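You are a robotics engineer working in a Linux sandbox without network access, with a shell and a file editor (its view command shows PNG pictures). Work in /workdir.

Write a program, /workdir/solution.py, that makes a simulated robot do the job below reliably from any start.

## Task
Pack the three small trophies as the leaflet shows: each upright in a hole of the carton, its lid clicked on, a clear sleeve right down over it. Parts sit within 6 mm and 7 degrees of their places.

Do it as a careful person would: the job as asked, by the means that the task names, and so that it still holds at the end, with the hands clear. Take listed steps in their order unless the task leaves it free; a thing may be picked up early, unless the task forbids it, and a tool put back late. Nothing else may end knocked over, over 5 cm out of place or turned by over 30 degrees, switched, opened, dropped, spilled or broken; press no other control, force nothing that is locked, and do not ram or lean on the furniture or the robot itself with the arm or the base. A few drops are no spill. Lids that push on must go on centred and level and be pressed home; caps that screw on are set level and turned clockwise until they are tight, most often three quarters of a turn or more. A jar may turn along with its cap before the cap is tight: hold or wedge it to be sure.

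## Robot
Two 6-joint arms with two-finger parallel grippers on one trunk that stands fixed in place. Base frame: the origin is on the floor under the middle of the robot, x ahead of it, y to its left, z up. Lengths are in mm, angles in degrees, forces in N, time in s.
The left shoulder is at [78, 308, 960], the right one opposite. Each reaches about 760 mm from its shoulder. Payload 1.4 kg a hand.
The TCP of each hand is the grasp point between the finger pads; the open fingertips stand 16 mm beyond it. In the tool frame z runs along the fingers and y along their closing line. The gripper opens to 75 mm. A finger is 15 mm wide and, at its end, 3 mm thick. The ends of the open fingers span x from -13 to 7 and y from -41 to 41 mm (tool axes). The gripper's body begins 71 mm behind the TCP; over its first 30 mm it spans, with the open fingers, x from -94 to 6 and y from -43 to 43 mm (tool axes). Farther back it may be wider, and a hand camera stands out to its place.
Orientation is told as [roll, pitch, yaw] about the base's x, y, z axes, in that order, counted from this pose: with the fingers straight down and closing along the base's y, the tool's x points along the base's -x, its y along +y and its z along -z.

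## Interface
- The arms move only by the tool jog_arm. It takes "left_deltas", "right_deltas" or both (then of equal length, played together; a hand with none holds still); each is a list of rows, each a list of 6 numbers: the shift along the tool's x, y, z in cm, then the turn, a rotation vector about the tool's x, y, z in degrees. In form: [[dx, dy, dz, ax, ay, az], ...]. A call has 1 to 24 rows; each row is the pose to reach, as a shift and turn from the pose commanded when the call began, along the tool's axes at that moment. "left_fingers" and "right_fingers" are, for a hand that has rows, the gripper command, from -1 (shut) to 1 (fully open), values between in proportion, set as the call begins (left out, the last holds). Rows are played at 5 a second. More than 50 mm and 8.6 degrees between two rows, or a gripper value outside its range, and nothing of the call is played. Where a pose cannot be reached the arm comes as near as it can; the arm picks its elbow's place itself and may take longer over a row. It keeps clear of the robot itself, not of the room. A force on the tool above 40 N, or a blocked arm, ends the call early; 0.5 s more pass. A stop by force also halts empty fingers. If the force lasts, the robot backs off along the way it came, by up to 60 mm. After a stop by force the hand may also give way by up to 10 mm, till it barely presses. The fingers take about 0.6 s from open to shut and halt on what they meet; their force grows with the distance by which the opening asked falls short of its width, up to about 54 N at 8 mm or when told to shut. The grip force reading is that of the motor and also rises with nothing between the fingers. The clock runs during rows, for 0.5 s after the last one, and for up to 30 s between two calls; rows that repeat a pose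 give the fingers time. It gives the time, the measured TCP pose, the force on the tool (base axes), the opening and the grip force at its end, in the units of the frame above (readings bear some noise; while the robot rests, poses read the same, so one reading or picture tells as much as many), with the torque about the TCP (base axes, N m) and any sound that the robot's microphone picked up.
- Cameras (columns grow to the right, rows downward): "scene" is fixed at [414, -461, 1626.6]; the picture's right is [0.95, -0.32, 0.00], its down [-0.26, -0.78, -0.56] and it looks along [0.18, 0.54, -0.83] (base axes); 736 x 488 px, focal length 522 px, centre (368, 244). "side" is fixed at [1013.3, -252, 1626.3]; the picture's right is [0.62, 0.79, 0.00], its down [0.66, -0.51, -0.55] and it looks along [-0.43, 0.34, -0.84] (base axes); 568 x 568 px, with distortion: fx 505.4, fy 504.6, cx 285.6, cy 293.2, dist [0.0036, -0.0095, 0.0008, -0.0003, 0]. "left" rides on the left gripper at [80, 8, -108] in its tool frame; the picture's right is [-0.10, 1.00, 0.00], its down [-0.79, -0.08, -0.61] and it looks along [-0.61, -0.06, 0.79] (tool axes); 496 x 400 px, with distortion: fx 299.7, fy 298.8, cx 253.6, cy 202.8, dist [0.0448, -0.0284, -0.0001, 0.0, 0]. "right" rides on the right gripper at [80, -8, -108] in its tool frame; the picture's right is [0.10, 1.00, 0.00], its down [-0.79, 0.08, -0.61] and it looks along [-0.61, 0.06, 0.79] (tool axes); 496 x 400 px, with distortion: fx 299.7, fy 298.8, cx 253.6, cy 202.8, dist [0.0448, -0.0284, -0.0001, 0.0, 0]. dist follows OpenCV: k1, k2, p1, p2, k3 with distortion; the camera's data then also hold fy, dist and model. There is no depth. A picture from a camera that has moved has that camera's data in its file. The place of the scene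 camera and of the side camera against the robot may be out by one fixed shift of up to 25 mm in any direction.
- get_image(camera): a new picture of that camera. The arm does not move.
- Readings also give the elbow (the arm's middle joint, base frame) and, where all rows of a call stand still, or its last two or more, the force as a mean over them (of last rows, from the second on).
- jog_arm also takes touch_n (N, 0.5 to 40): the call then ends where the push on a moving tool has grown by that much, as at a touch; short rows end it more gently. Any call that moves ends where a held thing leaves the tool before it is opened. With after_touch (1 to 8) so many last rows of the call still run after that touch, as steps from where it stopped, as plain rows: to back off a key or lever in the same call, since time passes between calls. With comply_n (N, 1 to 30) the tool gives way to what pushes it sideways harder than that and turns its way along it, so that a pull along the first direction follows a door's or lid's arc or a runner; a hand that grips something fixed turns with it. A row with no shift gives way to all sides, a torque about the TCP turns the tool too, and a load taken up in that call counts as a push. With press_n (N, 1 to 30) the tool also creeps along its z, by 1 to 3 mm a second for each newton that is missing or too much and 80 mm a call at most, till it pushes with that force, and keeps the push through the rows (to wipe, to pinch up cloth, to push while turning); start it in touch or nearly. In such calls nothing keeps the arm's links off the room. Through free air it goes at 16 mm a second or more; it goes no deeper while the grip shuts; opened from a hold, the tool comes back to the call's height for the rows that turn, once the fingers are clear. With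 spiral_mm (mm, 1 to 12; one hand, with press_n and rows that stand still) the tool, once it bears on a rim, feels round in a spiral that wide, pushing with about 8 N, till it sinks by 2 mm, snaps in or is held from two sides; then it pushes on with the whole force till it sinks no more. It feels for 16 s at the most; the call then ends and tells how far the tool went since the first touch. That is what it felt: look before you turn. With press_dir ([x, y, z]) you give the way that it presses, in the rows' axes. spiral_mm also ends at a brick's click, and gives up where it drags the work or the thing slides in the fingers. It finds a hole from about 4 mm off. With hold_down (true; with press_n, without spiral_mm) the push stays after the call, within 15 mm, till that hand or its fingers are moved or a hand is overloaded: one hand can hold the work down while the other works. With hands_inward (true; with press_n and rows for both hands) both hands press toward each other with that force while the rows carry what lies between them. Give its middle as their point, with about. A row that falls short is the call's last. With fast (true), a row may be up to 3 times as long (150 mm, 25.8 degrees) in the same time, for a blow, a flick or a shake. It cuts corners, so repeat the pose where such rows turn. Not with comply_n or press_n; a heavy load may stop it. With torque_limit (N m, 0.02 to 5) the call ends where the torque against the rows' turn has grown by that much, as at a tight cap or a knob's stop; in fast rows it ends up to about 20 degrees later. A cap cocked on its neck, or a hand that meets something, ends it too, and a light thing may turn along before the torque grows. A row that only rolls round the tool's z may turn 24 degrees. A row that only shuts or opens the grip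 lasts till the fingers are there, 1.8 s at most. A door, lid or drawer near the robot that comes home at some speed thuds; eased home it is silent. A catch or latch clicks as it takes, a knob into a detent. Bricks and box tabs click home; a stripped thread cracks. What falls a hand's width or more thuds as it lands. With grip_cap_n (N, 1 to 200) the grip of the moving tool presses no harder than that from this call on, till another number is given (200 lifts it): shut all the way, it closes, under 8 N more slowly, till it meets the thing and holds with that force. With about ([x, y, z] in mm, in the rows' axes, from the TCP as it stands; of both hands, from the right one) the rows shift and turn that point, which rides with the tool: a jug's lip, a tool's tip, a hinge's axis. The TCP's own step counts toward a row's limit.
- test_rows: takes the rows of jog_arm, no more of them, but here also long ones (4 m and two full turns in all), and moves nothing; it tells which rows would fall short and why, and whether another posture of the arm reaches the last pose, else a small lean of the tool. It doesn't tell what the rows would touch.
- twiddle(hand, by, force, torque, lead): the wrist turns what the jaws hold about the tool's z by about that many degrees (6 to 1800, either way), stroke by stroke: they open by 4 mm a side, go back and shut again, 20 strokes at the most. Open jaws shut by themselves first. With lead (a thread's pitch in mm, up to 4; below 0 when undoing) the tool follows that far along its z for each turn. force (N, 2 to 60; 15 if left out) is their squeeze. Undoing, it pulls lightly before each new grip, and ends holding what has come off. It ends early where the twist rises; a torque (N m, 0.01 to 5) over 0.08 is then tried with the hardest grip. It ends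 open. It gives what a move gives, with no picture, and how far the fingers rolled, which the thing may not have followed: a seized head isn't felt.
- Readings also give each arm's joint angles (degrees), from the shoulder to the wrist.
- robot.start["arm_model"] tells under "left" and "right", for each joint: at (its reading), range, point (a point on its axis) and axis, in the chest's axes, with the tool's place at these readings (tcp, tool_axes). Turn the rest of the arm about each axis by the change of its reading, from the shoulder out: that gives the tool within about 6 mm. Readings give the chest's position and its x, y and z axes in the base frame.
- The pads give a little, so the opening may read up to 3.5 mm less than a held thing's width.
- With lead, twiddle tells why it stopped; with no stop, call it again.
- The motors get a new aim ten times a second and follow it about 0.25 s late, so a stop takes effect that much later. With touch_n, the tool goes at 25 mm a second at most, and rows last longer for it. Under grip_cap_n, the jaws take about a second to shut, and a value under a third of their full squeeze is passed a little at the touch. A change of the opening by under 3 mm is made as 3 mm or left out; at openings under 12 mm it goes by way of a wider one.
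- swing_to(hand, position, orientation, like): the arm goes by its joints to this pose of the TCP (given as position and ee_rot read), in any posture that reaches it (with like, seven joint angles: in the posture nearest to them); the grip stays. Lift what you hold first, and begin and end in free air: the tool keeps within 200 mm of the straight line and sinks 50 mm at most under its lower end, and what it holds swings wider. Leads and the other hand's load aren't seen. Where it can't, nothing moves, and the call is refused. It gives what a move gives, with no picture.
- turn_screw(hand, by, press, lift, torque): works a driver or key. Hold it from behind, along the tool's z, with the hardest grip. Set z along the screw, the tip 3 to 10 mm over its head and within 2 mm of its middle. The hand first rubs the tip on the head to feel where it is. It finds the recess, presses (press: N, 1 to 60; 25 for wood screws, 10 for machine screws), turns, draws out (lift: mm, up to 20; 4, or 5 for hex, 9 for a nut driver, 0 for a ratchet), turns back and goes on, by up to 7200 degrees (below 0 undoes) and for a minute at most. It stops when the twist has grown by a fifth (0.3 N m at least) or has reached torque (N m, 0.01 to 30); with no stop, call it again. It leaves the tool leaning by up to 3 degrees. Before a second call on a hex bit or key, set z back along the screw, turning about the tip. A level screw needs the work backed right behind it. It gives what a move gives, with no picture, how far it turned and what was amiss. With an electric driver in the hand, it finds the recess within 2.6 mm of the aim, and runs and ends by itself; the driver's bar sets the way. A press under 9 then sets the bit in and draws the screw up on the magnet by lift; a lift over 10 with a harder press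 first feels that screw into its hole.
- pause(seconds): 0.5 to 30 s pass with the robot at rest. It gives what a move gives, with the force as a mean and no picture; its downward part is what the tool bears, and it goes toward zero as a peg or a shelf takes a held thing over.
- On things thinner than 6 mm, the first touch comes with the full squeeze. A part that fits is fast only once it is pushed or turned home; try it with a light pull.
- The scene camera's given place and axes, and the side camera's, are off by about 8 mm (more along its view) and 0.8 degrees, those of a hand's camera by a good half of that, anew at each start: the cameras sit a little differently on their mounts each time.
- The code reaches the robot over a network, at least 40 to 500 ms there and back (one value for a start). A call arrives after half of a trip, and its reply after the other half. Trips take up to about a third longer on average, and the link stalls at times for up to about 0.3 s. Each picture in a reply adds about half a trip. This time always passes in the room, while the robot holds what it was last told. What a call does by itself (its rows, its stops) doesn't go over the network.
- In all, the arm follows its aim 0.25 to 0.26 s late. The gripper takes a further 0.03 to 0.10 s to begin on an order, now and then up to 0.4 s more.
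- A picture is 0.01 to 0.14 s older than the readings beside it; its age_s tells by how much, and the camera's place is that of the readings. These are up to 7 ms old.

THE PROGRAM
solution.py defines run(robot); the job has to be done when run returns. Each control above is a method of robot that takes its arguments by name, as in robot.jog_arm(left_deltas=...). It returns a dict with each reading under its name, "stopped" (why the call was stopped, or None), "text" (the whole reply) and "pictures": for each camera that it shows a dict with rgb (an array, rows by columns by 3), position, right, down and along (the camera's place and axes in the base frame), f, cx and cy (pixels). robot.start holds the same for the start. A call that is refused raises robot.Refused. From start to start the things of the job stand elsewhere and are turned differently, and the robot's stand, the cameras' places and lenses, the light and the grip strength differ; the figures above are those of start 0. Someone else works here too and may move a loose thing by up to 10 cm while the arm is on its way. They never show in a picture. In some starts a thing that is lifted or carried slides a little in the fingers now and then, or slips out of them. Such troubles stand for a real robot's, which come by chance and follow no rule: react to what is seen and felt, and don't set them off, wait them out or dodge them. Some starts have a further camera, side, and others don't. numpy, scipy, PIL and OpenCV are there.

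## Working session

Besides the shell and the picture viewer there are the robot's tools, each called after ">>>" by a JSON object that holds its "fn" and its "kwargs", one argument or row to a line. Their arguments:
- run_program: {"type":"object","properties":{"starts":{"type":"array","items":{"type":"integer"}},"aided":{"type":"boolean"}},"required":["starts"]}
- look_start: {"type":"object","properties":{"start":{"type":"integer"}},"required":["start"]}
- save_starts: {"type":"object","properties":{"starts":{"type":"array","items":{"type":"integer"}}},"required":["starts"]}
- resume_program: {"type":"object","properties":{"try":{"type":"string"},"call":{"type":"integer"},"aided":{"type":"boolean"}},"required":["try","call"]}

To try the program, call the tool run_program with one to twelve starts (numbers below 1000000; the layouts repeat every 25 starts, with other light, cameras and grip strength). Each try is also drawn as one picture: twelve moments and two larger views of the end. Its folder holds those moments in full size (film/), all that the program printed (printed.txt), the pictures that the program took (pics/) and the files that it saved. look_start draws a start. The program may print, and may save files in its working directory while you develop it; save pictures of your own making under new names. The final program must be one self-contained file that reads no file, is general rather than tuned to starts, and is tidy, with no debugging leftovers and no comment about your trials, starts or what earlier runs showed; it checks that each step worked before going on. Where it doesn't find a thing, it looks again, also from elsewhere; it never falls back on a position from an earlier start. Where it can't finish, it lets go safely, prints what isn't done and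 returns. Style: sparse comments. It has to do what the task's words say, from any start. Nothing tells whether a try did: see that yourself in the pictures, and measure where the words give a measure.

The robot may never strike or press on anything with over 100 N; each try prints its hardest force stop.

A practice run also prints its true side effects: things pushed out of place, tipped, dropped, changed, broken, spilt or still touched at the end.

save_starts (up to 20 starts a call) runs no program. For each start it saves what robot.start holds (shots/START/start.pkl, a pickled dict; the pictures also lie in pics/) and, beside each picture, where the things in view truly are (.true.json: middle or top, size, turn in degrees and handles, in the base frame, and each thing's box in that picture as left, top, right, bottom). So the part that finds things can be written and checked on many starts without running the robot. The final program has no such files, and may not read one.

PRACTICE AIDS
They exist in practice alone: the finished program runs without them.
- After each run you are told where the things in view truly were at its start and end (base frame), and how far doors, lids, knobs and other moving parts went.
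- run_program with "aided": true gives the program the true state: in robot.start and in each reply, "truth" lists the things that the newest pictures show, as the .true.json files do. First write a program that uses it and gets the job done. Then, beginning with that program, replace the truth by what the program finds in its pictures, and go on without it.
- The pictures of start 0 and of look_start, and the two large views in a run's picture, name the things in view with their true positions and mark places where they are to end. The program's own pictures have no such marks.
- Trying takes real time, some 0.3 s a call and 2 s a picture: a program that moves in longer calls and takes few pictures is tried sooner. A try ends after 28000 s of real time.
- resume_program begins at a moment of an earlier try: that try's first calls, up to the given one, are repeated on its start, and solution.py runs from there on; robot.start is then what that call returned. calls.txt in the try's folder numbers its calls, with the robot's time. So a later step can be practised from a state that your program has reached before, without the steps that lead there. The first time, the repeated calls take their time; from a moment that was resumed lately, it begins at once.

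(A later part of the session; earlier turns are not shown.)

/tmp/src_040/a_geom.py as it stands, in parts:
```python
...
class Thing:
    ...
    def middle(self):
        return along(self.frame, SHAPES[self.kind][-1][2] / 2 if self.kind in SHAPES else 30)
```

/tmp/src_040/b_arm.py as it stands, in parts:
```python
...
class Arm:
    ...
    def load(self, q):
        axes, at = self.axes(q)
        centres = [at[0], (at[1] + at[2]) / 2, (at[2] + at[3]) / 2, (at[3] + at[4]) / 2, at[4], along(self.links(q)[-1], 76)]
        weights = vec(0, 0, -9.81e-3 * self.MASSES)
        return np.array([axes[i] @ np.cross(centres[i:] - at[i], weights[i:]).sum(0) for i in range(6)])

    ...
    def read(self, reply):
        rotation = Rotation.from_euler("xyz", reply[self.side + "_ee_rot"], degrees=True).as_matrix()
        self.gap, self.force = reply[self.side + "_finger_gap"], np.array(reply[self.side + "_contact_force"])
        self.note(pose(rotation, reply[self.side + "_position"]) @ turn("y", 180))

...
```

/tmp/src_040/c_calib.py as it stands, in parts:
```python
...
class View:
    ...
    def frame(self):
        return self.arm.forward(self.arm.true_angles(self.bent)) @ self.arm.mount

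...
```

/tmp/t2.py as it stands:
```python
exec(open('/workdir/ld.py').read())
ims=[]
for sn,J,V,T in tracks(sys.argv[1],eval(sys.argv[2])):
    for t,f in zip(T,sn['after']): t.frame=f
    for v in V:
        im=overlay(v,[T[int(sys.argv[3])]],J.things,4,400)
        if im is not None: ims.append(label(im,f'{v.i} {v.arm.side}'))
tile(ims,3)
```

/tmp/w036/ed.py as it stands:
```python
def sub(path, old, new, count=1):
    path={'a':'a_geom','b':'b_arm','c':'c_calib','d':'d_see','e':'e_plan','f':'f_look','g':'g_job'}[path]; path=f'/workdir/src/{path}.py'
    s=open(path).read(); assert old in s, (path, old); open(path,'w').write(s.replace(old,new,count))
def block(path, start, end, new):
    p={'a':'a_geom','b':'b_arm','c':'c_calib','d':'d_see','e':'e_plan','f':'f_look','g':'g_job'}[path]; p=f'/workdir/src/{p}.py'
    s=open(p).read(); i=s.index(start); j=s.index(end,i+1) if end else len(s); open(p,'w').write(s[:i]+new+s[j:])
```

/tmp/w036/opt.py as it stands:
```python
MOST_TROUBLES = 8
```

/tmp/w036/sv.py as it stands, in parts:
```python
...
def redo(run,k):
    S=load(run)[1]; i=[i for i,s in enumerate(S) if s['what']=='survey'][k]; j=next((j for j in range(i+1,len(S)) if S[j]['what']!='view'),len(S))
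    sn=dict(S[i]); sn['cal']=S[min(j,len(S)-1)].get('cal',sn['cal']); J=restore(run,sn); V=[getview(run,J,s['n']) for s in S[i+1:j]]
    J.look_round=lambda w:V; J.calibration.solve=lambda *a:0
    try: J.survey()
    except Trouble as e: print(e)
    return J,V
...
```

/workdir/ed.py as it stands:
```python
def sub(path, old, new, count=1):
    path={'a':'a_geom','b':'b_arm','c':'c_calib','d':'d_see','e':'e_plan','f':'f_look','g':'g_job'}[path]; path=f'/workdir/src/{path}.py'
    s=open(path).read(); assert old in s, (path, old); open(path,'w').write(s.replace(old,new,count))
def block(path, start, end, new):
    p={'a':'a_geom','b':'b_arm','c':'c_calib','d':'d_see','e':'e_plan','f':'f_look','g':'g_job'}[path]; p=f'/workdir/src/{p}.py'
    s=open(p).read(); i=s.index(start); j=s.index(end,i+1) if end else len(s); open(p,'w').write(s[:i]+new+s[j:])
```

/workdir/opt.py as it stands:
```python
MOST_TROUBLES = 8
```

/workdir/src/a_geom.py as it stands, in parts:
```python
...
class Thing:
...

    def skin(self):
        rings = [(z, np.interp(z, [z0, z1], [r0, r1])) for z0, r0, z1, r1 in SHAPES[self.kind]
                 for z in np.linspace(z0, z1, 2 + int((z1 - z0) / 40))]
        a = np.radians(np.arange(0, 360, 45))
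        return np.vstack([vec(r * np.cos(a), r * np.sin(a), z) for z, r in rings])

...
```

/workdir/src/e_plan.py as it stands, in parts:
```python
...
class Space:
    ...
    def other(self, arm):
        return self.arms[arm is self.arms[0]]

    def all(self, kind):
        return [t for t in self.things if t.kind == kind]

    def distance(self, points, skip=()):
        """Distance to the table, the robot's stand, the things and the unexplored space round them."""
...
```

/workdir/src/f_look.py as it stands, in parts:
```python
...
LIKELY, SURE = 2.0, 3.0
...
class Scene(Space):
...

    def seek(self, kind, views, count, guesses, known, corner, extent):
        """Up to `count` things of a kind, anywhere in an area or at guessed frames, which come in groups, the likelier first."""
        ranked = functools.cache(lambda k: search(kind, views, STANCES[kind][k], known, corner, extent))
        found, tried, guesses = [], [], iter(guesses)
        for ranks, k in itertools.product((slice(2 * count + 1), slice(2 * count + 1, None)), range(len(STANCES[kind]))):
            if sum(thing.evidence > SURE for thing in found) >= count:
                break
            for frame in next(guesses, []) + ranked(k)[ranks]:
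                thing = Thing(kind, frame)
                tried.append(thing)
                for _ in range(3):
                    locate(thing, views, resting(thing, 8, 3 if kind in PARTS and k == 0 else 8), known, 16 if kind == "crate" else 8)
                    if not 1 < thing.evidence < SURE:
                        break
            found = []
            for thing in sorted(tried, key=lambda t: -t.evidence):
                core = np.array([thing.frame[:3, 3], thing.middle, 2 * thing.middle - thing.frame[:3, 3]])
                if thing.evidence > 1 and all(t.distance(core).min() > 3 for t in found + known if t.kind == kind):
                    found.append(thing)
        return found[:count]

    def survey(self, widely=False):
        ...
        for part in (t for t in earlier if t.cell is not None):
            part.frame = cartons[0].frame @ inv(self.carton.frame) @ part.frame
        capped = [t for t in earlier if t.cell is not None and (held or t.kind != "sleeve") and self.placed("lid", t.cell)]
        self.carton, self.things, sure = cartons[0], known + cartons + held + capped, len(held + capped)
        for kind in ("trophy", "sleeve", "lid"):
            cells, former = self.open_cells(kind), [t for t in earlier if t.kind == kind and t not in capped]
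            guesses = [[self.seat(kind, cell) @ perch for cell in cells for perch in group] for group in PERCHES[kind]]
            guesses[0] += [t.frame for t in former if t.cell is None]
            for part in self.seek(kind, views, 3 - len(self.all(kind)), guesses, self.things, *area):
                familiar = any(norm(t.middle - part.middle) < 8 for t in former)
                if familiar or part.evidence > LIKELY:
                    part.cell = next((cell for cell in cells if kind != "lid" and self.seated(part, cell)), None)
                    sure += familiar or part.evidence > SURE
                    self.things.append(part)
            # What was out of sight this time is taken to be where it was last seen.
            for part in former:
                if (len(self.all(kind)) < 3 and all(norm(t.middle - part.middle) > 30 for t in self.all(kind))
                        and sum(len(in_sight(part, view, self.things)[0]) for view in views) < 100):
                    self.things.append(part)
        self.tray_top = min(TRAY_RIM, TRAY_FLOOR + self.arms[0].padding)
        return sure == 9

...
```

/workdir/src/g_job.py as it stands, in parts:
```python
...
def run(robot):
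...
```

View /tmp/o.png

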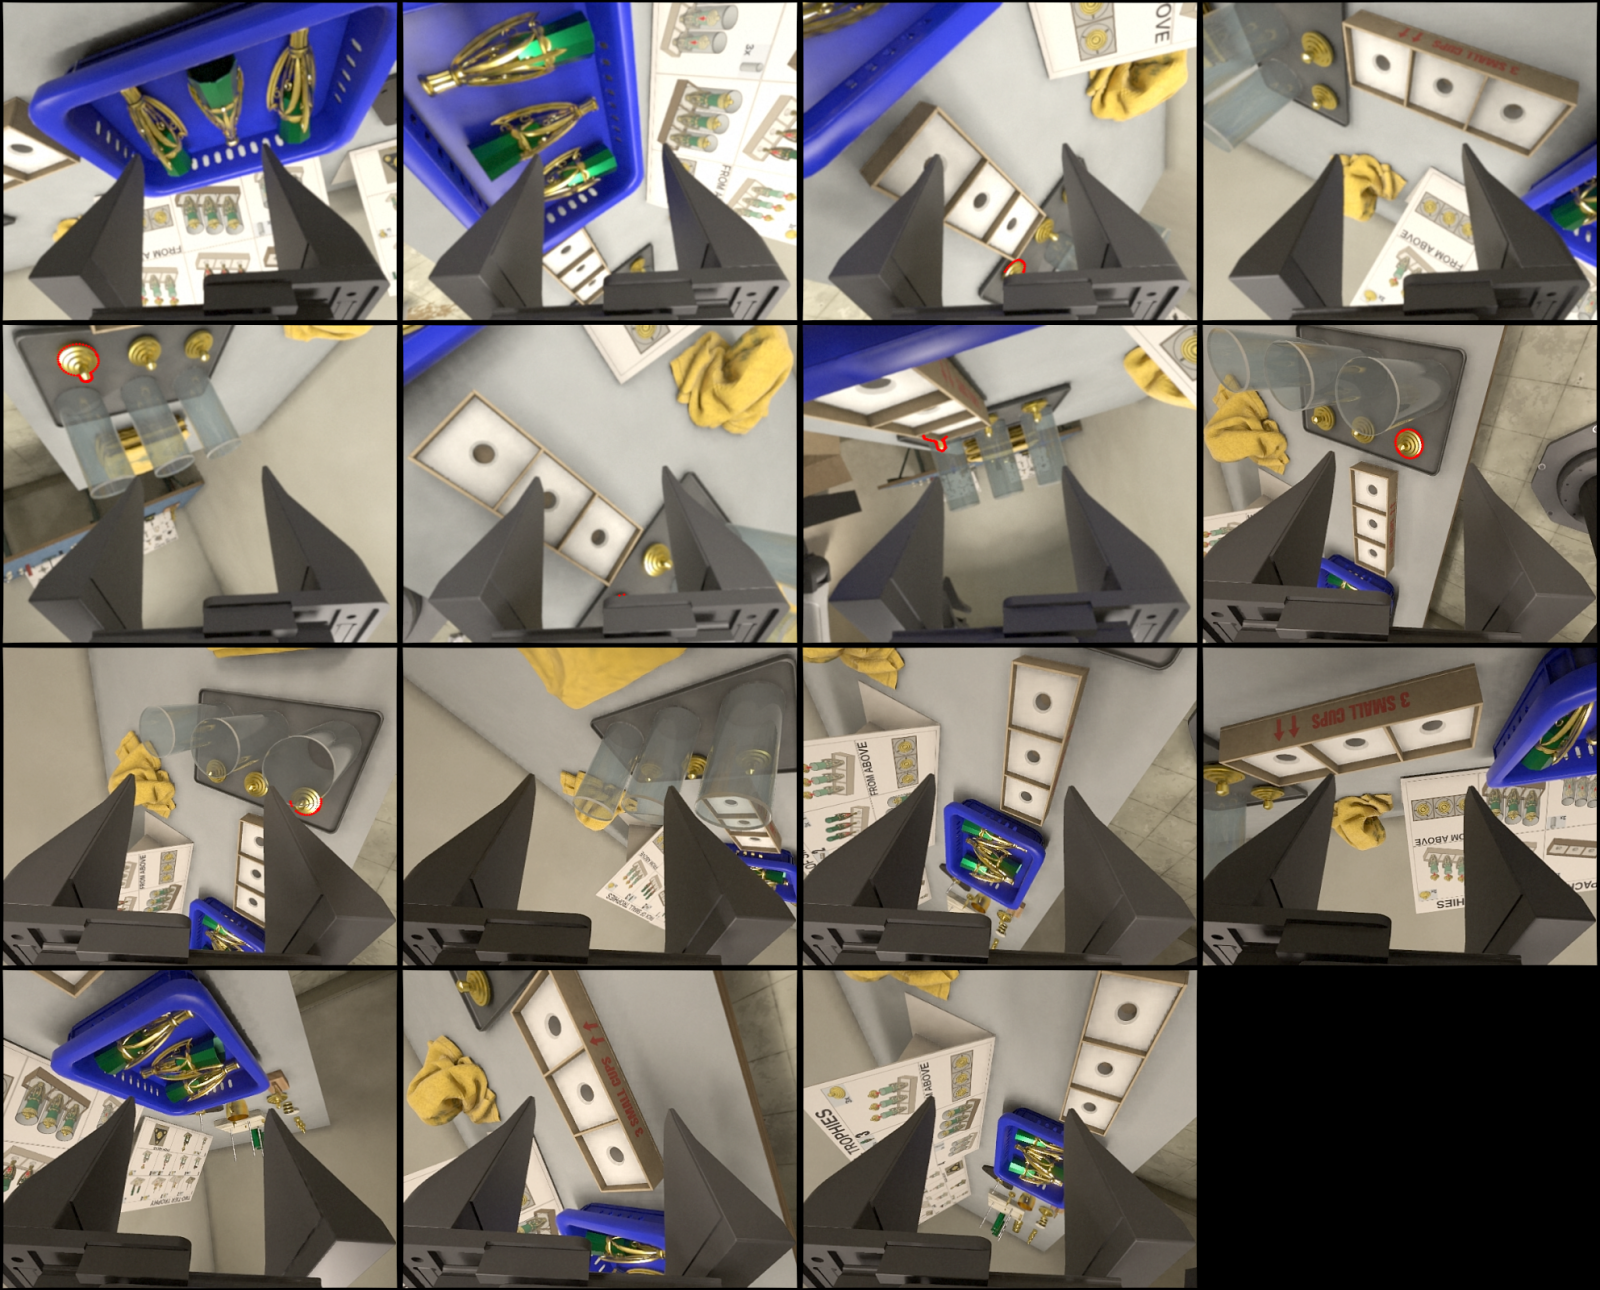

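```bash
cd /workdir && export OMP_NUM_THREADS=1 OPENBLAS_NUM_THREADS=1 && cat > /tmp/e.py <<'E'
from ed import *
sub('f','''def seek(self, kind, views, count, guesses, known, corner, extent):''','''def seek(self, kind, views, count, guesses, known, corner, extent, former=()):''')
sub('f','''                core = np.array([thing.frame[:3, 3], thing.middle, 2 * thing.middle - thing.frame[:3, 3]])
                if thing.evidence > 1 and all(t.distance(core).min() > 3 for t in found + known if t.kind == kind):
                    found.append(thing)
        return found[:count]''','''                if thing.evidence > 1 and not any(thing.clashes(t) for t in found + known):
                    found.append(thing)
        return sorted(found, key=lambda thing: -thing.evidence - 1.5 * thing.among(former))[:count]''')
sub('f','''guesses, self.things, *area):
                familiar = any(norm(t.middle - part.middle) < 8 for t in former)
                if familiar or part.evidence > LIKELY:''','''guesses, self.things, *area, former):
                if part.among(former) or part.evidence > LIKELY:''')
sub('f','''sure += familiar or''','''sure += part.among(former) or''')
sub('f','''                if (len(self.all(kind)) < 3 and all(norm(t.middle - part.middle) > 30 for t in self.all(kind))''','''                if (len(self.all(kind)) < 3 and not part.among(self.all(kind), 30)''')
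sub('a','''    def skin(self):''','''    def among(self, things, within=8):
        return any(norm(thing.middle - self.middle) < within for thing in things)

    def clashes(self, other):
        if self.kind == other.kind:
            return other.distance(np.array([self.frame[:3, 3], self.middle, 2 * self.middle - self.frame[:3, 3]])).min() < 3
        return (self.kind, other.kind) == ("lid", "trophy") and other.distance(self.middle[None])[0] < -3

    def skin(self):''')
E
PYTHONPATH=. python3 /tmp/e.py; cat > sv3.py <<'E'
# sv3.py runs : redo logged surveys, compare with the logged result
__name__0=__name__; __name__='x'
exec(open('sv.py').read())
__name__=__name__0
def three(run):
    out=[]; S=load(run)[1]; I=[i for i,s in enumerate(S) if s['what']=='survey']
    for k,i in enumerate(I[:3]):
        J,V=redo(run,k); nx=next((s for s in S[i+1:] if s['what']!='view'),None)
        old=[Thing(a,b) for a,b,c in nx['things']] if nx else []
        out.append(f'{run[9:]}.{k} {len(V)}v '+' '.join(f'{t.kind[:2]}{t.evidence:.1f}'+('' if t.among([o for o in old if o.kind==t.kind]) else '*') if t.seen else t.kind[:2] for t in J.things[1:])+('' if len(J.things)==11 else ' MISSING'))
    return out
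if __name__=='__main__':
    runs=[os.path.basename(p) for a in sys.argv[1:] for p in sorted(glob.glob(f'runs/{a}*'))]
    print('\n'.join(sum(Pool(2).map(three,runs,1),[])))
E
timeout 570 python3 sv3.py 041 040
```

```text
306.0 15v ca14.8 tr8.0 tr6.6 tr6.5 sl6.8 sl5.6 sl5.2 li8.7 li7.6 li5.1
306.1 11v ca4.2 tr tr tr li li li sl8.2 sl7.4 sl4.0
308.0 15v ca17.3 tr7.4 tr6.8 tr6.3 sl7.1 sl6.3 sl5.8 li8.8 li7.8 li7.5
308.1 11v ca9.7 tr tr tr li li li sl8.5 sl5.5 MISSING
308.2 11v ca9.2 tr tr tr li li li sl7.8 sl4.0 MISSING
309.0 15v ca13.8 tr8.6 tr6.5 tr6.1 sl5.9 sl5.5 sl5.4 li10.3 li8.4 li6.1
309.1 11v ca7.6 tr tr tr li li li sl6.9 sl4.7 sl3.8
311.0 15v ca15.5 tr8.4 tr8.1 tr6.2 sl7.2 sl6.0 sl5.6 li8.8 li6.5 li2.5*
311.1 11v ca10.4 tr9.7 tr8.6 tr7.3 sl7.7 sl5.5 sl5.1 li7.4 li5.5 li4.3
311.2 11v ca8.3 tr tr tr li li li sl5.7 sl5.6 MISSING
316.0 15v ca15.6 tr7.8 tr6.9 tr6.6 sl7.5 sl6.9 sl5.7 li9.4 li8.4 li7.7
316.1 11v ca6.8 tr tr tr li li li sl4.9 sl6.1 sl4.4
318.0 15v ca14.8 tr8.4 tr6.0 tr5.8 sl7.1 sl6.9 sl5.6 li7.2 li4.8 li3.8
318.1 11v ca9.1 tr tr tr li li li sl6.9 sl5.0 sl5.0
319.0 15v ca17.6 tr7.4 tr6.4 tr6.3 sl8.9 sl5.5 sl4.4 li7.9 li5.8 li4.5
319.1 11v ca10.4 tr tr tr li li li sl3.7 sl2.7 MISSING
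319.2 11v ca7.8 tr tr tr li li li sl5.2 sl4.2 sl2.7
327.0 15v ca13.2 tr6.6 tr5.8 tr5.2 sl6.0 sl5.9 sl5.1 li8.5 li7.1 li6.3
327.1 11v ca6.0 tr tr tr li li li sl4.5 sl4.2 sl5.3
300.0 15v ca14.2 tr10.2 tr8.7 tr7.3 sl6.2 sl5.8 sl4.9 li8.2 li8.1 li7.7
301.0 15v ca12.7 tr10.1 tr8.7 tr7.8 sl6.8 sl6.5 sl6.1 li8.9 li7.4 li6.5
301.1 11v ca10.2 tr9.0 tr6.7 tr5.4 sl7.2 sl5.1 sl4.7 li8.1 li7.2 li6.9
302.0 15v ca16.3 tr9.3 tr8.8 tr6.6 sl5.8 sl5.7 sl5.5 li8.4 li6.8 li5.6
302.1 5v ca4.9 sl tr tr tr sl sl li li li
303.0 15v ca14.7 tr7.0 tr6.4 tr3.4 sl7.2 sl7.1 sl6.7 li9.4 li8.5 li5.0
312.0 15v ca14.9 tr7.5 tr6.9 tr6.0 sl6.6 sl6.3 sl6.1 li7.9 li6.7 li3.4
314.0 15v ca17.4 tr9.6 tr8.7 tr6.2 sl7.3 sl7.0 sl5.4 li10.5 li8.5 li8.5
322.0 15v ca12.9 tr6.4 tr6.4 tr3.8 sl7.2 sl5.7 sl4.9 li8.2 li8.1 li7.5
324.0 15v ca13.9 tr7.8 tr6.9 tr5.5 sl5.8 sl5.6 sl5.2 li8.3 li7.4 li7.2
```

```bash
cd /workdir && ./build.sh dev.py dbg.py opt.py && cp -r src /tmp/src_042
```

```text
(no output)
```

>>> {"fn": "run_program", "kwargs": {
  "starts": [329,330,332,335,338,340,342,345]
}}

```text
start 329: the program ran to its end; ended at 786 s after 554 calls; force stops 0; side effects: none; picture: runs/042_start329/film.png
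truly, at the start (base frame, mm): three-cell carton middle [543.0, -112.0, 766.0], turned -99.0 degrees; small trophy middle [590.0, 275.0, 776.0], turned 169.0 degrees; clear sleeve middle [493.0, -387.0, 831.0], turned -77.0 degrees; small trophy middle [589.0, 194.0, 776.0], turned 6.0 degrees; clear sleeve middle [601.0, -399.0, 831.0], turned -91.0 degrees; small trophy middle [583.0, 113.0, 776.0], turned -174.0 degrees; clear sleeve middle [703.0, -416.0, 831.0], turned -112.0 degrees; small lid middle [513.0, -305.0, 770.0], turned -91.0 degrees; small lid middle [603.0, -307.0, 770.0], turned -91.0 degrees; small lid middle [693.0, -309.0, 770.0], turned -91.0 degrees; sleeve tray middle [601.0, -359.0, 753.0], turned -91.0 degrees; small crate middle [588.0, 194.0, 777.0], turned -92.0 degrees
truly, at the end (base frame, mm): three-cell carton middle [542.0, -111.0, 766.0], turned -99.0 degrees; small trophy middle [525.0, -189.0, 826.0], turned 161.0 degrees; clear sleeve middle [530.0, -193.0, 853.0], turned -51.0 degrees; small trophy middle [554.0, -26.0, 826.0], turned 88.0 degrees; clear sleeve middle [555.0, -30.0, 853.0], turned -72.0 degrees; small trophy middle [541.0, -116.0, 826.0], turned -87.0 degrees; clear sleeve middle [539.0, -113.0, 853.0], turned -36.0 degrees; small lid middle [540.0, -112.0, 913.0], turned -30.0 degrees; small lid middle [554.0, -31.0, 913.0], turned -46.0 degrees; small lid middle [529.0, -191.0, 913.0], turned -63.0 degrees; champion plate middle [496.0, 427.0, 782.0], turned -91.0 degrees; slotted block middle [496.0, 427.0, 762.0], turned -91.0 degrees; two-handled cup middle [596.0, 416.0, 783.0], turned -91.0 degrees; sleeve tray middle [601.0, -359.0, 753.0], turned -91.0 degrees; small crate middle [588.0, 193.0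, 777.0], turned -92.0 degrees
All three trophies are packed.

start 330: the program ran to its end; ended at 1049 s after 534 calls; force stops 0; side effects: none; picture: runs/042_start330/film.png
truly, at the start (base frame, mm): three-cell carton middle [311.0, 82.0, 751.0], turned -83.0 degrees; small trophy middle [319.0, 472.0, 761.0], turned 169.0 degrees; clear sleeve middle [274.0, -205.0, 816.0], turned -83.0 degrees; small trophy middle [318.0, 391.0, 761.0], turned 6.0 degrees; clear sleeve middle [375.0, -193.0, 816.0], turned -83.0 degrees; small trophy middle [312.0, 310.0, 761.0], turned -174.0 degrees; clear sleeve middle [477.0, -181.0, 816.0], turned -83.0 degrees; small lid middle [275.0, -112.0, 755.0], turned -83.0 degrees; small lid middle [364.0, -102.0, 755.0], turned -83.0 degrees; small lid middle [454.0, -91.0, 755.0], turned -83.0 degrees; small crate middle [317.0, 391.0, 762.0], turned -93.0 degrees; sleeve tray middle [371.0, -153.0, 738.0], turned -83.0 degrees; folded yellow t-shirt middle [420.0, -396.0, 784.0], turned -85.0 degrees; folded yellow t-shirt middle [428.0, -390.0, 762.0], turned -84.0 degrees; two-handled cup middle [311.0, 619.0, 768.0], turned -85.0 degrees; folded yellow t-shirt middle [421.0, -399.0, 742.0], turned -86.0 degrees
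truly, at the end (base frame, mm): three-cell carton middle [310.0, 82.0, 751.0], turned -83.0 degrees; small trophy middle [306.0, 80.0, 810.0], turned -144.0 degrees; clear sleeve middle [309.0, 83.0, 838.0], turned -75.0 degrees; small trophy middle [301.0, 168.0, 810.0], turned 78.0 degrees; clear sleeve middle [299.0, 165.0, 838.0], turned -45.0 degrees; small trophy middle [315.0, 0.0, 810.0], turned -162.0 degrees; clear sleeve middle [319.0, 2.0, 838.0], turned -51.0 degrees; small lid middle [310.0, 83.0, 897.0], turned 18.0 degrees; small lid middle [300.0, 164.0, 897.0], turned -23.0 degrees; small lid middle [320.0, 2.0, 897.0], turned -69.0 degrees; folded yellow t-shirt middle [420.0, -396.0, 784.0], turned -85.0 degrees; folded yellow t-shirt middle [428.0, -390.0, 762.0], turned -84.0 degrees; small crate middle [317.0, 391.0, 762.0], turned -93.0 degrees; folded yellow t-shirt middle [421.0, -399.0, 742.0], turned -86.0 degrees; two-handled cup middle [311.0, 619.0, 768.0], turned -85.0 degrees; sleeve tray middle [371.0, -153.0, 738.0], turned -83.0 degrees
All three trophies are packed.

start 332: the program ran to its end; ended at 932 s after 565 calls; force stops 0; side effects: none; picture: runs/042_start332/film.png
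truly, at the start (base frame, mm): three-cell carton middle [404.0, 1.0, 758.0], turned -86.0 degrees; small trophy middle [451.0, 381.0, 768.0], turned 175.0 degrees; clear sleeve middle [398.0, -282.0, 823.0], turned -91.0 degrees; small trophy middle [458.0, 300.0, 768.0], turned 12.0 degrees; clear sleeve middle [500.0, -284.0, 823.0], turned -91.0 degrees; small trophy middle [461.0, 219.0, 768.0], turned -168.0 degrees; clear sleeve middle [602.0, -287.0, 823.0], turned -91.0 degrees; small lid middle [412.0, -190.0, 762.0], turned -91.0 degrees; small lid middle [502.0, -192.0, 762.0], turned -91.0 degrees; small lid middle [592.0, -194.0, 762.0], turned -91.0 degrees; champion plate middle [373.0, 541.0, 774.0], turned -90.0 degrees; small crate middle [457.0, 300.0, 769.0], turned -86.0 degrees; slotted block middle [373.0, 541.0, 753.0], turned -90.0 degrees; two-handled cup middle [473.0, 531.0, 775.0], turned -90.0 degrees; sleeve tray middle [501.0, -244.0, 745.0], turned -91.0 degrees; folded yellow t-shirt middle [496.0, -489.0, 791.0], turned -89.0 degrees
truly, at the end (base frame, mm): three-cell carton middle [403.0, 1.0, 758.0], turned -86.0 degrees; small trophy middle [404.0, -79.0, 817.0], turned 169.0 degrees; clear sleeve middle [409.0, -81.0, 845.0], turned -69.0 degrees; small trophy middle [399.0, 85.0, 817.0], turned 74.0 degrees; clear sleeve middle [395.0, 80.0, 845.0], turned -49.0 degrees; small trophy middle [398.0, 0.0, 817.0], turned -178.0 degrees; clear sleeve middle [401.0, 0.0, 845.0], turned -20.0 degrees; small lid middle [397.0, 81.0, 905.0], turned -69.0 degrees; small lid middle [408.0, -80.0, 905.0], turned -56.0 degrees; small lid middle [402.0, 1.0, 905.0], turned -32.0 degrees; small crate middle [457.0, 300.0, 769.0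], turned -86.0 degrees; folded yellow t-shirt middle [496.0, -489.0, 791.0], turned -89.0 degrees; champion plate middle [373.0, 541.0, 774.0], turned -90.0 degrees; folded yellow t-shirt middle [504.0, -483.0, 770.0], turned -88.0 degrees; two-handled cup middle [473.0, 531.0, 775.0], turned -90.0 degrees; slotted block middle [373.0, 541.0, 753.0], turned -90.0 degrees
Trying again: the lid is not where it was.
All three trophies are packed.

start 335: the program ran to its end; ended at 1111 s after 590 calls; force stops 0; side effects: none; picture: runs/042_start335/film.png
truly, at the start (base frame, mm): three-cell carton middle [421.0, -20.0, 751.0], turned -117.0 degrees; small trophy middle [470.0, 355.0, 761.0], turned 166.0 degrees; clear sleeve middle [365.0, -309.0, 816.0], turned -46.0 degrees; small trophy middle [465.0, 274.0, 761.0], turned 3.0 degrees; clear sleeve middle [474.0, -323.0, 816.0], turned -100.0 degrees; small trophy middle [454.0, 193.0, 761.0], turned -177.0 degrees; clear sleeve middle [574.0, -341.0, 816.0], turned -100.0 degrees; small lid middle [401.0, -217.0, 755.0], turned -100.0 degrees; small lid middle [490.0, -233.0, 755.0], turned -100.0 degrees; small lid middle [579.0, -248.0, 755.0], turned -100.0 degrees; small crate middle [463.0, 274.0, 762.0], turned -96.0 degrees; folded yellow t-shirt middle [440.0, -523.0, 784.0], turned -96.0 degrees; champion plate middle [432.0, 514.0, 767.0], turned -96.0 degrees; folded yellow t-shirt middle [448.0, -518.0, 763.0], turned -95.0 degrees; slotted block middle [432.0, 514.0, 746.0], turned -96.0 degrees; folded yellow t-shirt middle [440.0, -525.0, 742.0], turned -97.0 degrees
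truly, at the end (base frame, mm): three-cell carton middle [462.0, -41.0, 751.0], turned -114.0 degrees; small trophy middle [424.0, -114.0, 810.0], turned 171.0 degrees; clear sleeve middle [429.0, -114.0, 838.0], turned -16.0 degrees; small trophy middle [495.0, 38.0, 810.0], turned 83.0 degrees; clear sleeve middle [493.0, 34.0, 838.0], turned -62.0 degrees; small trophy middle [465.0, -38.0, 810.0], turned 36.0 degrees; clear sleeve middle [461.0, -41.0, 838.0], turned -32.0 degrees; small lid middle [429.0, -115.0, 898.0], turned -54.0 degrees; small lid middle [494.0, 34.0, 898.0], turned -49.0 degrees; small lid middle [461.0, -41.0, 898.0], turned -53.0 degrees; folded yellow t-shirt middle [440.0, -523.0, 784.0], turned -96.0 degrees; small crate middle [464.0, 273.0, 762.0], turned -96.0 degrees; champion plate middle [432.0, 514.0, 767.0], turned -96.0 degrees; folded yellow t-shirt middle [448.0, -518.0, 763.0], turned -95.0 degrees; sleeve tray middle [481.0, -284.0, 738.0], turned -100.0 degrees; slotted block middle [432.0, 514.0, 746.0], turned -96.0 degrees
Trying again: the carton is not where it was.
All three trophies are packed.

start 338: the program ran to its end; ended at 885 s after 592 calls; force stops 0; side effects: none; picture: runs/042_start338/film.png
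truly, at the start (base frame, mm): three-cell carton middle [385.0, 1.0, 758.0], turned -93.0 degrees; small trophy middle [431.0, 394.0, 768.0], turned 168.0 degrees; clear sleeve middle [355.0, -279.0, 823.0], turned -89.0 degrees; small trophy middle [429.0, 313.0, 768.0], turned 5.0 degrees; clear sleeve middle [457.0, -277.0, 823.0], turned -89.0 degrees; small trophy middle [422.0, 232.0, 768.0], turned -175.0 degrees; clear sleeve middle [559.0, -275.0, 823.0], turned -89.0 degrees; small lid middle [365.0, -187.0, 762.0], turned -89.0 degrees; small lid middle [455.0, -185.0, 762.0], turned -89.0 degrees; small lid middle [545.0, -184.0, 762.0], turned -89.0 degrees; small crate middle [428.0, 313.0, 769.0], turned -93.0 degrees; champion plate middle [363.0, 543.0, 774.0], turned -90.0 degrees; sleeve tray middle [456.0, -237.0, 745.0], turned -89.0 degrees; slotted block middle [363.0, 543.0, 754.0], turned -90.0 degrees; two-handled cup middle [463.0, 534.0, 775.0], turned -90.0 degrees; folded yellow t-shirt middle [484.0, -487.0, 791.0], turned -90.0 degrees
truly, at the end (base frame, mm): three-cell carton middle [385.0, 1.0, 758.0], turned -93.0 degrees; small trophy middle [375.0, -80.0, 818.0], turned 179.0 degrees; clear sleeve middle [377.0, -81.0, 845.0], turned -61.0 degrees; small trophy middle [391.0, 87.0, 818.0], turned 76.0 degrees; clear sleeve middle [390.0, 84.0, 845.0], turned -60.0 degrees; small trophy middle [381.0, -2.0, 818.0], turned -141.0 degrees; clear sleeve middle [382.0, -1.0, 845.0], turned -27.0 degrees; small lid middle [389.0, 83.0, 905.0], turned -29.0 degrees; small lid middle [380.0, -80.0, 905.0], turned -54.0 degrees; small lid middle [385.0, 1.0, 905.0], turned -44.0 degrees; small crate middle [428.0, 313.0, 769.0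], turned -93.0 degrees; folded yellow t-shirt middle [484.0, -487.0, 791.0], turned -90.0 degrees; champion plate middle [363.0, 543.0, 774.0], turned -90.0 degrees; folded yellow t-shirt middle [492.0, -481.0, 770.0], turned -88.0 degrees; two-handled cup middle [463.0, 534.0, 775.0], turned -90.0 degrees; folded yellow t-shirt middle [484.0, -490.0, 749.0], turned -91.0 degrees
Trying again: a sleeve slipped from the right hand.
All three trophies are packed.

start 340: the program ran to its end; ended at 771 s after 530 calls; force stops 0; side effects: none; picture: runs/042_start340/film.png
truly, at the start (base frame, mm): three-cell carton middle [416.0, 23.0, 750.0], turned -89.0 degrees; small trophy middle [425.0, 398.0, 760.0], turned 171.0 degrees; clear sleeve middle [381.0, -256.0, 815.0], turned -94.0 degrees; small trophy middle [427.0, 317.0, 760.0], turned 8.0 degrees; clear sleeve middle [483.0, -263.0, 815.0], turned -94.0 degrees; small trophy middle [423.0, 236.0, 760.0], turned -172.0 degrees; clear sleeve middle [584.0, -270.0, 815.0], turned -94.0 degrees; small lid middle [399.0, -165.0, 754.0], turned -94.0 degrees; small lid middle [489.0, -171.0, 754.0], turned -94.0 degrees; small lid middle [579.0, -177.0, 754.0], turned -94.0 degrees; small crate middle [426.0, 317.0, 761.0], turned -91.0 degrees; champion plate middle [339.0, 561.0, 766.0], turned -89.0 degrees; slotted block middle [339.0, 561.0, 746.0], turned -89.0 degrees; two-handled cup middle [439.0, 554.0, 767.0], turned -89.0 degrees; folded yellow t-shirt middle [478.0, -467.0, 783.0], turned -89.0 degrees; sleeve tray middle [485.0, -223.0, 737.0], turned -94.0 degrees
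truly, at the end (base frame, mm): three-cell carton middle [415.0, 24.0, 750.0], turned -89.0 degrees; small trophy middle [412.0, -56.0, 810.0], turned 158.0 degrees; clear sleeve middle [415.0, -58.0, 837.0], turned -64.0 degrees; small trophy middle [414.0, 109.0, 810.0], turned 88.0 degrees; clear sleeve middle [411.0, 103.0, 837.0], turned -45.0 degrees; small trophy middle [411.0, 20.0, 810.0], turned -143.0 degrees; clear sleeve middle [413.0, 23.0, 837.0], turned -17.0 degrees; small lid middle [414.0, 104.0, 897.0], turned -66.0 degrees; small lid middle [415.0, 23.0, 897.0], turned -30.0 degrees; small lid middle [416.0, -58.0, 897.0], turned -56.0 degrees; small crate middle [426.0, 317.0, 761.0], turned -91.0 degrees; folded yellow t-shirt middle [478.0, -467.0, 783.0], turned -89.0 degrees; folded yellow t-shirt middle [486.0, -461.0, 762.0], turned -87.0 degrees; champion plate middle [339.0, 561.0, 766.0], turned -89.0 degrees; two-handled cup middle [439.0, 554.0, 767.0], turned -89.0 degrees; folded yellow t-shirt middle [478.0, -469.0, 741.0], turned -90.0 degrees
All three trophies are packed.

start 342: the program ran to its end; ended at 866 s after 505 calls; force stops 0; side effects: none; picture: runs/042_start342/film.png
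truly, at the start (base frame, mm): three-cell carton middle [556.0, -113.0, 762.0], turned -91.0 degrees; small trophy middle [616.0, 273.0, 772.0], turned 161.0 degrees; clear sleeve middle [511.0, -400.0, 827.0], turned -93.0 degrees; small trophy middle [604.0, 193.0, 772.0], turned -1.0 degrees; clear sleeve middle [613.0, -405.0, 827.0], turned -93.0 degrees; small trophy middle [587.0, 113.0, 772.0], turned 179.0 degrees; clear sleeve middle [715.0, -410.0, 827.0], turned -93.0 degrees; small lid middle [528.0, -309.0, 766.0], turned -93.0 degrees; small lid middle [618.0, -313.0, 766.0], turned -93.0 degrees; small lid middle [708.0, -317.0, 766.0], turned -93.0 degrees; sleeve tray middle [615.0, -365.0, 749.0], turned -93.0 degrees; small crate middle [603.0, 193.0, 773.0], turned -100.0 degrees
truly, at the end (base frame, mm): three-cell carton middle [555.0, -112.0, 762.0], turned -92.0 degrees; small trophy middle [552.0, -108.0, 821.0], turned 122.0 degrees; clear sleeve middle [551.0, -191.0, 849.0], turned -68.0 degrees; small trophy middle [558.0, -27.0, 821.0], turned 86.0 degrees; clear sleeve middle [557.0, -31.0, 849.0], turned -56.0 degrees; small trophy middle [548.0, -190.0, 821.0], turned 144.0 degrees; clear sleeve middle [556.0, -111.0, 849.0], turned -96.0 degrees; small lid middle [555.0, -112.0, 908.0], turned -57.0 degrees; small lid middle [557.0, -32.0, 908.0], turned -54.0 degrees; small lid middle [552.0, -193.0, 908.0], turned -64.0 degrees; champion plate middle [549.0, 436.0, 778.0], turned -96.0 degrees; slotted block middle [549.0, 436.0, 757.0], turned -96.0 degrees; folded yellow t-shirt middle [555.0, -601.0, 795.0], turned -96.0 degrees; two-handled cup middle [647.0, 416.0, 779.0], turned -96.0 degrees; sleeve tray middle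 [615.0, -365.0, 749.0], turned -93.0 degrees
All three trophies are packed.

start 345: the program ran to its end; ended at 993 s after 629 calls; force stops 0; side effects: none; picture: runs/042_start345/film.png
truly, at the start (base frame, mm): three-cell carton middle [495.0, -123.0, 756.0], turned -105.0 degrees; small trophy middle [558.0, 266.0, 766.0], turned 170.0 degrees; clear sleeve middle [439.0, -386.0, 821.0], turned 87.0 degrees; small trophy middle [558.0, 185.0, 766.0], turned 7.0 degrees; clear sleeve middle [529.0, -417.0, 821.0], turned -100.0 degrees; small trophy middle [553.0, 103.0, 766.0], turned -173.0 degrees; clear sleeve middle [629.0, -434.0, 821.0], turned -100.0 degrees; small lid middle [456.0, -311.0, 760.0], turned -100.0 degrees; small lid middle [544.0, -326.0, 760.0], turned -100.0 degrees; small lid middle [633.0, -341.0, 760.0], turned -100.0 degrees; champion plate middle [501.0, 420.0, 772.0], turned -96.0 degrees; slotted block middle [501.0, 420.0, 751.0], turned -96.0 degrees; two-handled cup middle [600.0, 400.0, 773.0], turned -96.0 degrees; small crate middle [556.0, 184.0, 767.0], turned -92.0 degrees; knobbed lid middle [539.0, 537.0, 756.0], turned -96.0 degrees; sleeve tray middle [535.0, -377.0, 743.0], turned -100.0 degrees
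truly, at the end (base frame, mm): three-cell carton middle [494.0, -123.0, 756.0], turned -105.0 degrees; small trophy middle [469.0, -198.0, 815.0], turned 146.0 degrees; clear sleeve middle [471.0, -200.0, 843.0], turned 111.0 degrees; small trophy middle [516.0, -40.0, 815.0], turned 76.0 degrees; clear sleeve middle [513.0, -46.0, 843.0], turned -65.0 degrees; small trophy middle [489.0, -124.0, 815.0], turned -172.0 degrees; clear sleeve middle [491.0, -124.0, 843.0], turned -15.0 degrees; small lid middle [494.0, -124.0, 903.0], turned -33.0 degrees; small lid middle [473.0, -201.0, 903.0], turned -63.0 degrees; small lid middle [515.0, -44.0, 903.0], turned -49.0 degrees; slotted block middle [501.0, 420.0, 751.0], turned -96.0 degrees; sleeve tray middle [535.0, -377.0, 743.0], turned -100.0 degrees; two-handled cup middle [600.0, 400.0, 773.0], turned -96.0 degrees; small crate middle [556.0, 184.0, 767.0], turned -92.0 degrees; knobbed lid middle [539.0, 537.0, 756.0], turned -96.0 degrees; folded yellow t-shirt middle [508.0, -617.0, 789.0], turned -96.0 degrees
Trying again: the sleeve is not where it was.
Trying again: a sleeve is nowhere to be seen.
All three trophies are packed.
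```

```bash
cd /workdir && for r in 332 335 338 345; do echo "#### $r"; grep -vE "pic|# settle|cal \[|seated|crate \[" runs/042_start$r/log.txt | sed 's/  */ /g' | awk '{L[NR]=$0} END{for(i=1;i<=NR;i++) if(L[i]~/^Trying/){for(j=i-5;j<=i;j++)print L[j]; n=0; for(j=i+1;j<=NR&&L[j]!~/^== advance/;j++) if(L[j]!~/#/&&L[j]!~/^ (trophy|lid)[0-9]/) print L[j]}}' | cut -c1-190; done
```

```text
#### 332
 #303 t=541.7 l 13 p [359.1, 366.5, 1111.2] F [0.0, 0.3, -1.6] gap 74.6 0.1 
== grasp right lid [ 415. -191.4 744.1] ax[-0. 0. 1.] m0.50 n342 e6.3 h37 tilt 51 q [ 31.21 25.2 138.39 -17.75 130.85 43.87]
 #304 t=544.5 r 9 {'right_fingers': -0.09} p [382.9, -183.1, 813.8] F [-3.3, -1.5, 0.3] gap 33.0 0.0 
 #306 t=546.4 r 3 {'right_fingers': -0.09} p [375.9, -178.1, 804.2] F [-1.8, -4.4, 2.0] gap 33.0 0.1 
 track#307 lid [ 415. -191.4 744.1] ax[-0. 0. 1.] m0.04 n176 e-1.6 moved [0. 0. 0.] 0.0deg 0.2s
Trying again: the lid is not where it was.
== survey (False,) {}
 carton [404.4 -0.8 739.8] ax[0.01 0. 1. ] m0.60 n567 e9.0
 sleeve [ 401. -282.7 742.9] ax[-0. 0. 1.] m0.45 n670 e7.9
 sleeve [ 605.2 -286.6 742.6] ax[-0. 0. 1.] m0.38 n748 e6.4
 sleeve [ 502.5 -284.6 742.9] ax[ 0. -0. 1.] m0.34 n713 e4.9
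 lid [ 459.2 -221.4 742.7] ax[-0. 0. 1.] m0.43 n326 e5.0
#### 335
 #72 t=197.5 r 13 {'right_fingers': 1.0} p [438.9, -42.2, 854.8] F [-2.2, -1.5, 3.1] gap 75.0 0.0 
 #74 t=201.2 r 9 {'right_fingers': 1.0} p [400.0, 22.4, 1020.5] F [7.0, 3.2, 1.9] gap 75.0 0.0 
 track#76 trophy [458.4 53.4 783.4] ax[-0. 0. 1.] m0.57 n140 e4.9 moved [0. 0. 0.] 0.0deg 0.5s
 track#76 carton [421. -19.8 730.7] ax[0. 0. 1.] m0.07 n363 e-2.8 moved [0. 0. 0.] 0.0deg 0.5s
 #77 t=204.1 l 2 p [453.8, 49.0, 927.9] F [4.8, 0.3, -2.9] gap 42.3 22.8 
Trying again: the carton is not where it was.
== survey (False,) {}
 carton [461.6 -40.4 730.3] ax[-0. -0. 1.] m0.57 n512 e7.8
 trophy [456.9 53.8 786.6] ax[ 0.01 -0. 1. ] m0.57 n140 e4.9
 trophy [382. 201.4 748.3] ax[ 0.99 -0.1 0.09] m0.44 n186 e3.8
 trophy [421.6 316.5 779.5] ax[ 0.9 0.35 -0.24] m0.43 n98 e2.6
 sleeve [ 364.1 -309. 734.7] ax[0. 0. 1.] m0.42 n338 e5.0
 sleeve [ 473.1 -322.6 734.2] ax[-0. -0. 1.] m0.39 n368 e4.6
 sleeve [ 574.6 -340.4 733.7] ax[-0. -0. 1.] m0.32 n427 e3.5
 lid [ 490.1 -232.3 735.5] ax[-0. 0. 1.] m0.73 n298 e9.8
 lid [ 578.8 -248.6 736.8] ax[0. 0. 1.] m0.71 n207 e7.9
 lid [ 400.7 -216.8 735.1] ax[-0. -0. 1.] m0.71 n125 e6.1
== survey (True,) {}
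 carton [461.3 -40.3 730.5] ax[-0. -0. 1.] m0.55 n497 e7.4
 trophy [456.9 53.8 786.6] ax[ 0.01 -0. 1. ] m0.57 n140 e4.9
 trophy [391.4 200.2 746.8] ax[ 1. -0.03 0.07] m0.52 n96 e3.5
 trophy [400.9 362.1 746.8] ax[ 0.99 -0.09 0.07] m0.52 n88 e3.4
 sleeve [ 364.3 -309.3 735. ] ax[-0. 0. 1.] m0.47 n324 e5.7
 sleeve [ 573.6 -340.8 734.6] ax[0. 0. 1.] m0.33 n453 e3.8
 sleeve [ 472.4 -324.5 734.4] ax[-0. 0. 1.] m0.30 n360 e2.8
 lid [ 489.7 -232.6 736.1] ax[-0. 0. 1.] m0.60 n261 e7.2
 lid [ 400.7 -216.6 735.6] ax[-0. 0. 1.] m0.55 n182 e5.3
 lid [ 579.1 -248.7 737.3] ax[0. 0. 1.] m0.53 n190 e5.1
#### 338
 #397 t=631.1 r 3 p [430.3, -279.7, 906.2] F [-1.6, 0.5, 0.2] gap 75.0 0.1 
 #398 t=632.6 r 4 p [448.4, -279.5, 890.1] F [-5.1, -0.3, 1.9] gap 75.0 0.1 
 #399 t=633.5 r 1 p [449.8, -278.9, 891.1] F [-0.4, -1.2, 0.0] gap 75.0 0.1 
 #400 t=634.6 r 1 {'grip_cap_n': 16, 'right_fingers': -1.0} p [451.4, -278.5, 892.6] F [0.3, 0.3, 0.7] gap 72.5 15.2 
 #401 t=637.7 r 5 p [452.6, -279.6, 935.2] F [3.0, 1.3, 1.3] gap 42.1 0.2 stopped in row 5 (right hand): the held thing left the tool; the commanded pose is now the measured one {'stopped in
Trying again: a sleeve slipped from the right hand.
== survey (False,) {}
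 carton [384.1 0.4 737.6] ax[-0. 0. 1.] m0.51 n423 e6.0
 sleeve2 [377.4 -81.3 764.3] ax[0. 0. 1.] m0.43 n530 e6.3
 sleeve [ 464.7 -283.6 741.6] ax[0. 0. 1.] m0.38 n713 e6.2
 sleeve [ 556.8 -276.8 741.7] ax[0. 0. 1.] m0.31 n705 e4.3
#### 345
 #436 t=659.8 r 7 p [491.4, -122.6, 917.8] F [-0.6, -0.7, 0.8] gap 72.0 15.7 
 #438 t=662.4 l 9 {'left_fingers': 1.0} p [377.8, 27.1, 956.6] F [2.2, 0.0, -1.8] gap 74.7 0.1 
 track#440 sleeve [ 492.3 -125.9 776.2] ax[-0.01 0.02 1. ] m0.22 n211 e0.9 moved [0. 0. 0.] 0.0deg 1.5s
 track#440 carton [ 494.7 -124.5 735. ] ax[-0.01 0.01 1. ] m0.50 n121 e3.1 moved [0. 0. 0.] 0.0deg 1.5s
 #441 t=668.5 r 18 p [493.1, -123.6, 1077.4] F [-1.5, -0.8, -2.0] gap 72.0 16.5 
Trying again: the sleeve is not where it was.
== survey (False,) {}
 carton [ 492.5 -121.5 736.8] ax[-0. 0. 1.] m0.54 n269 e5.2
 sleeve [ 491.5 -125.9 935.9] ax[0. 0.02 1. ] m0.22 n211 e0.9
 sleeve2 [ 472.2 -199.7 761.4] ax[ 0. -0.01 1. ] m0.38 n232 e3.5
== survey (True,) {}
 carton [ 493.1 -121.3 736.4] ax[-0. 0. 1.] m0.50 n326 e5.1
 sleeve [ 491.5 -125.9 935.9] ax[0. 0.02 1. ] m0.22 n211 e0.9
 sleeve2 [ 472.6 -199.4 760.9] ax[ 0. -0.01 1. ] m0.38 n232 e3.5
== survey (True,) {}
 carton [ 493.6 -123. 735.7] ax[-0. 0. 1.] m0.45 n313 e4.0
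 sleeve [ 491.5 -125.9 935.9] ax[0. 0.02 1. ] m0.22 n211 e0.9
 sleeve2 [ 473.5 -201.2 760.2] ax[ 0. -0.01 1. ] m0.38 n232 e3.5
 #540 t=853.4 r 6 p [479.4, -57.1, 941.1] F [2.0, 1.6, 0.1] gap 75.0 0.1 
 #542 t=856.3 l 10 {'left_fingers': 1.0} p [502.8, 83.7, 872.6] F [9.0, -0.5, -1.0] gap 74.7 0.1 
 track#544 sleeve0 [513.1 -46.5 760.2] ax[ 0. -0. 1.] m0.51 n227 e5.4 moved [-1. -1.4 -1.5] 0.9deg 0.3s
 track#544 carton [ 493.3 -123.1 736.1] ax[-0.01 0.01 1. ] m0.45 n74 e2.0 moved [-0.2 0.4 -0.7] 0.2deg 0.3s
== advance sleeve #544 t=None
Trying again: a sleeve is nowhere to be seen.
== survey (False,) {}
 carton [ 494.4 -125.4 735.1] ax[-0.01 0.01 1. ] m0.51 n362 e5.6
 sleeve0 [512.8 -48.7 761. ] ax[-0. 0. 1.] m0.44 n384 e5.7
 sleeve2 [ 472.7 -203.4 760.6] ax[-0.01 0.01 1. ] m0.43 n411 e5.7
 sleeve [ 632.6 -435.9 737.2] ax[-0. 0. 1.] m0.33 n491 e3.9
```

```bash
cd /workdir && OMP_NUM_THREADS=1 python3 /tmp/t2.py 042_start345 "range(420,441)" 0; grep -E "track#4[0-4].*sleeve|creep" runs/042_start345/log.txt | sed 's/  */ /g' | tail -14
```

```text
 creep (10, 1) True [5.3 2.6 0.2] #343
 creep (98, 80) True [-0.4 0.2 78.6] #384
 creep (18, 3) True [-0.2 0.2 2.8] #396
 track#403 sleeve2 [ 473. -201.6 760.2] ax[-0.01 -0. 1. ] m0.38 n232 e3.5 moved [-0.1 0.7 -1.2] 0.7deg 0.4s
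 track#408 sleeve [ 531.7 -418.6 736.8] ax[-0. -0.01 1. ] m0.38 n198 e3.2 moved [ 0.2 -1.2 -0.6] 0.1deg 0.2s
 track#419 sleeve [ 492.3 -123. 936.9] ax[-0.01 0.01 1. ] m0.45 n145 e3.6 moved [-0.1 -0.1 0.4] 0.3deg 0.5s
 track#426 sleeve [ 492.6 -125.8 854.1] ax[0. 0.01 1. ] m0.42 n198 e3.8 moved [-0.4 0.8 -0. ] 0.5deg 0.4s
 creep (98, 80) True [-0.4 -0.1 79.5] #435
 track#440 sleeve [ 492.3 -125.9 776.2] ax[-0.01 0.02 1. ] m0.22 n211 e0.9 moved [0. 0. 0.] 0.0deg 1.5s
 creep (98, 80) False [ 6.1 4.1 86.8] #503
 creep (98, 80) True [-1.5 -0.1 78.2] #524
 creep (18, 3) True [0.7 0.3 3.1] #537
 creep (98, 80) True [-0.9 0.4 78.7] #606
 creep (18, 3) True [-2.1 -0.7 2.3] #620
```

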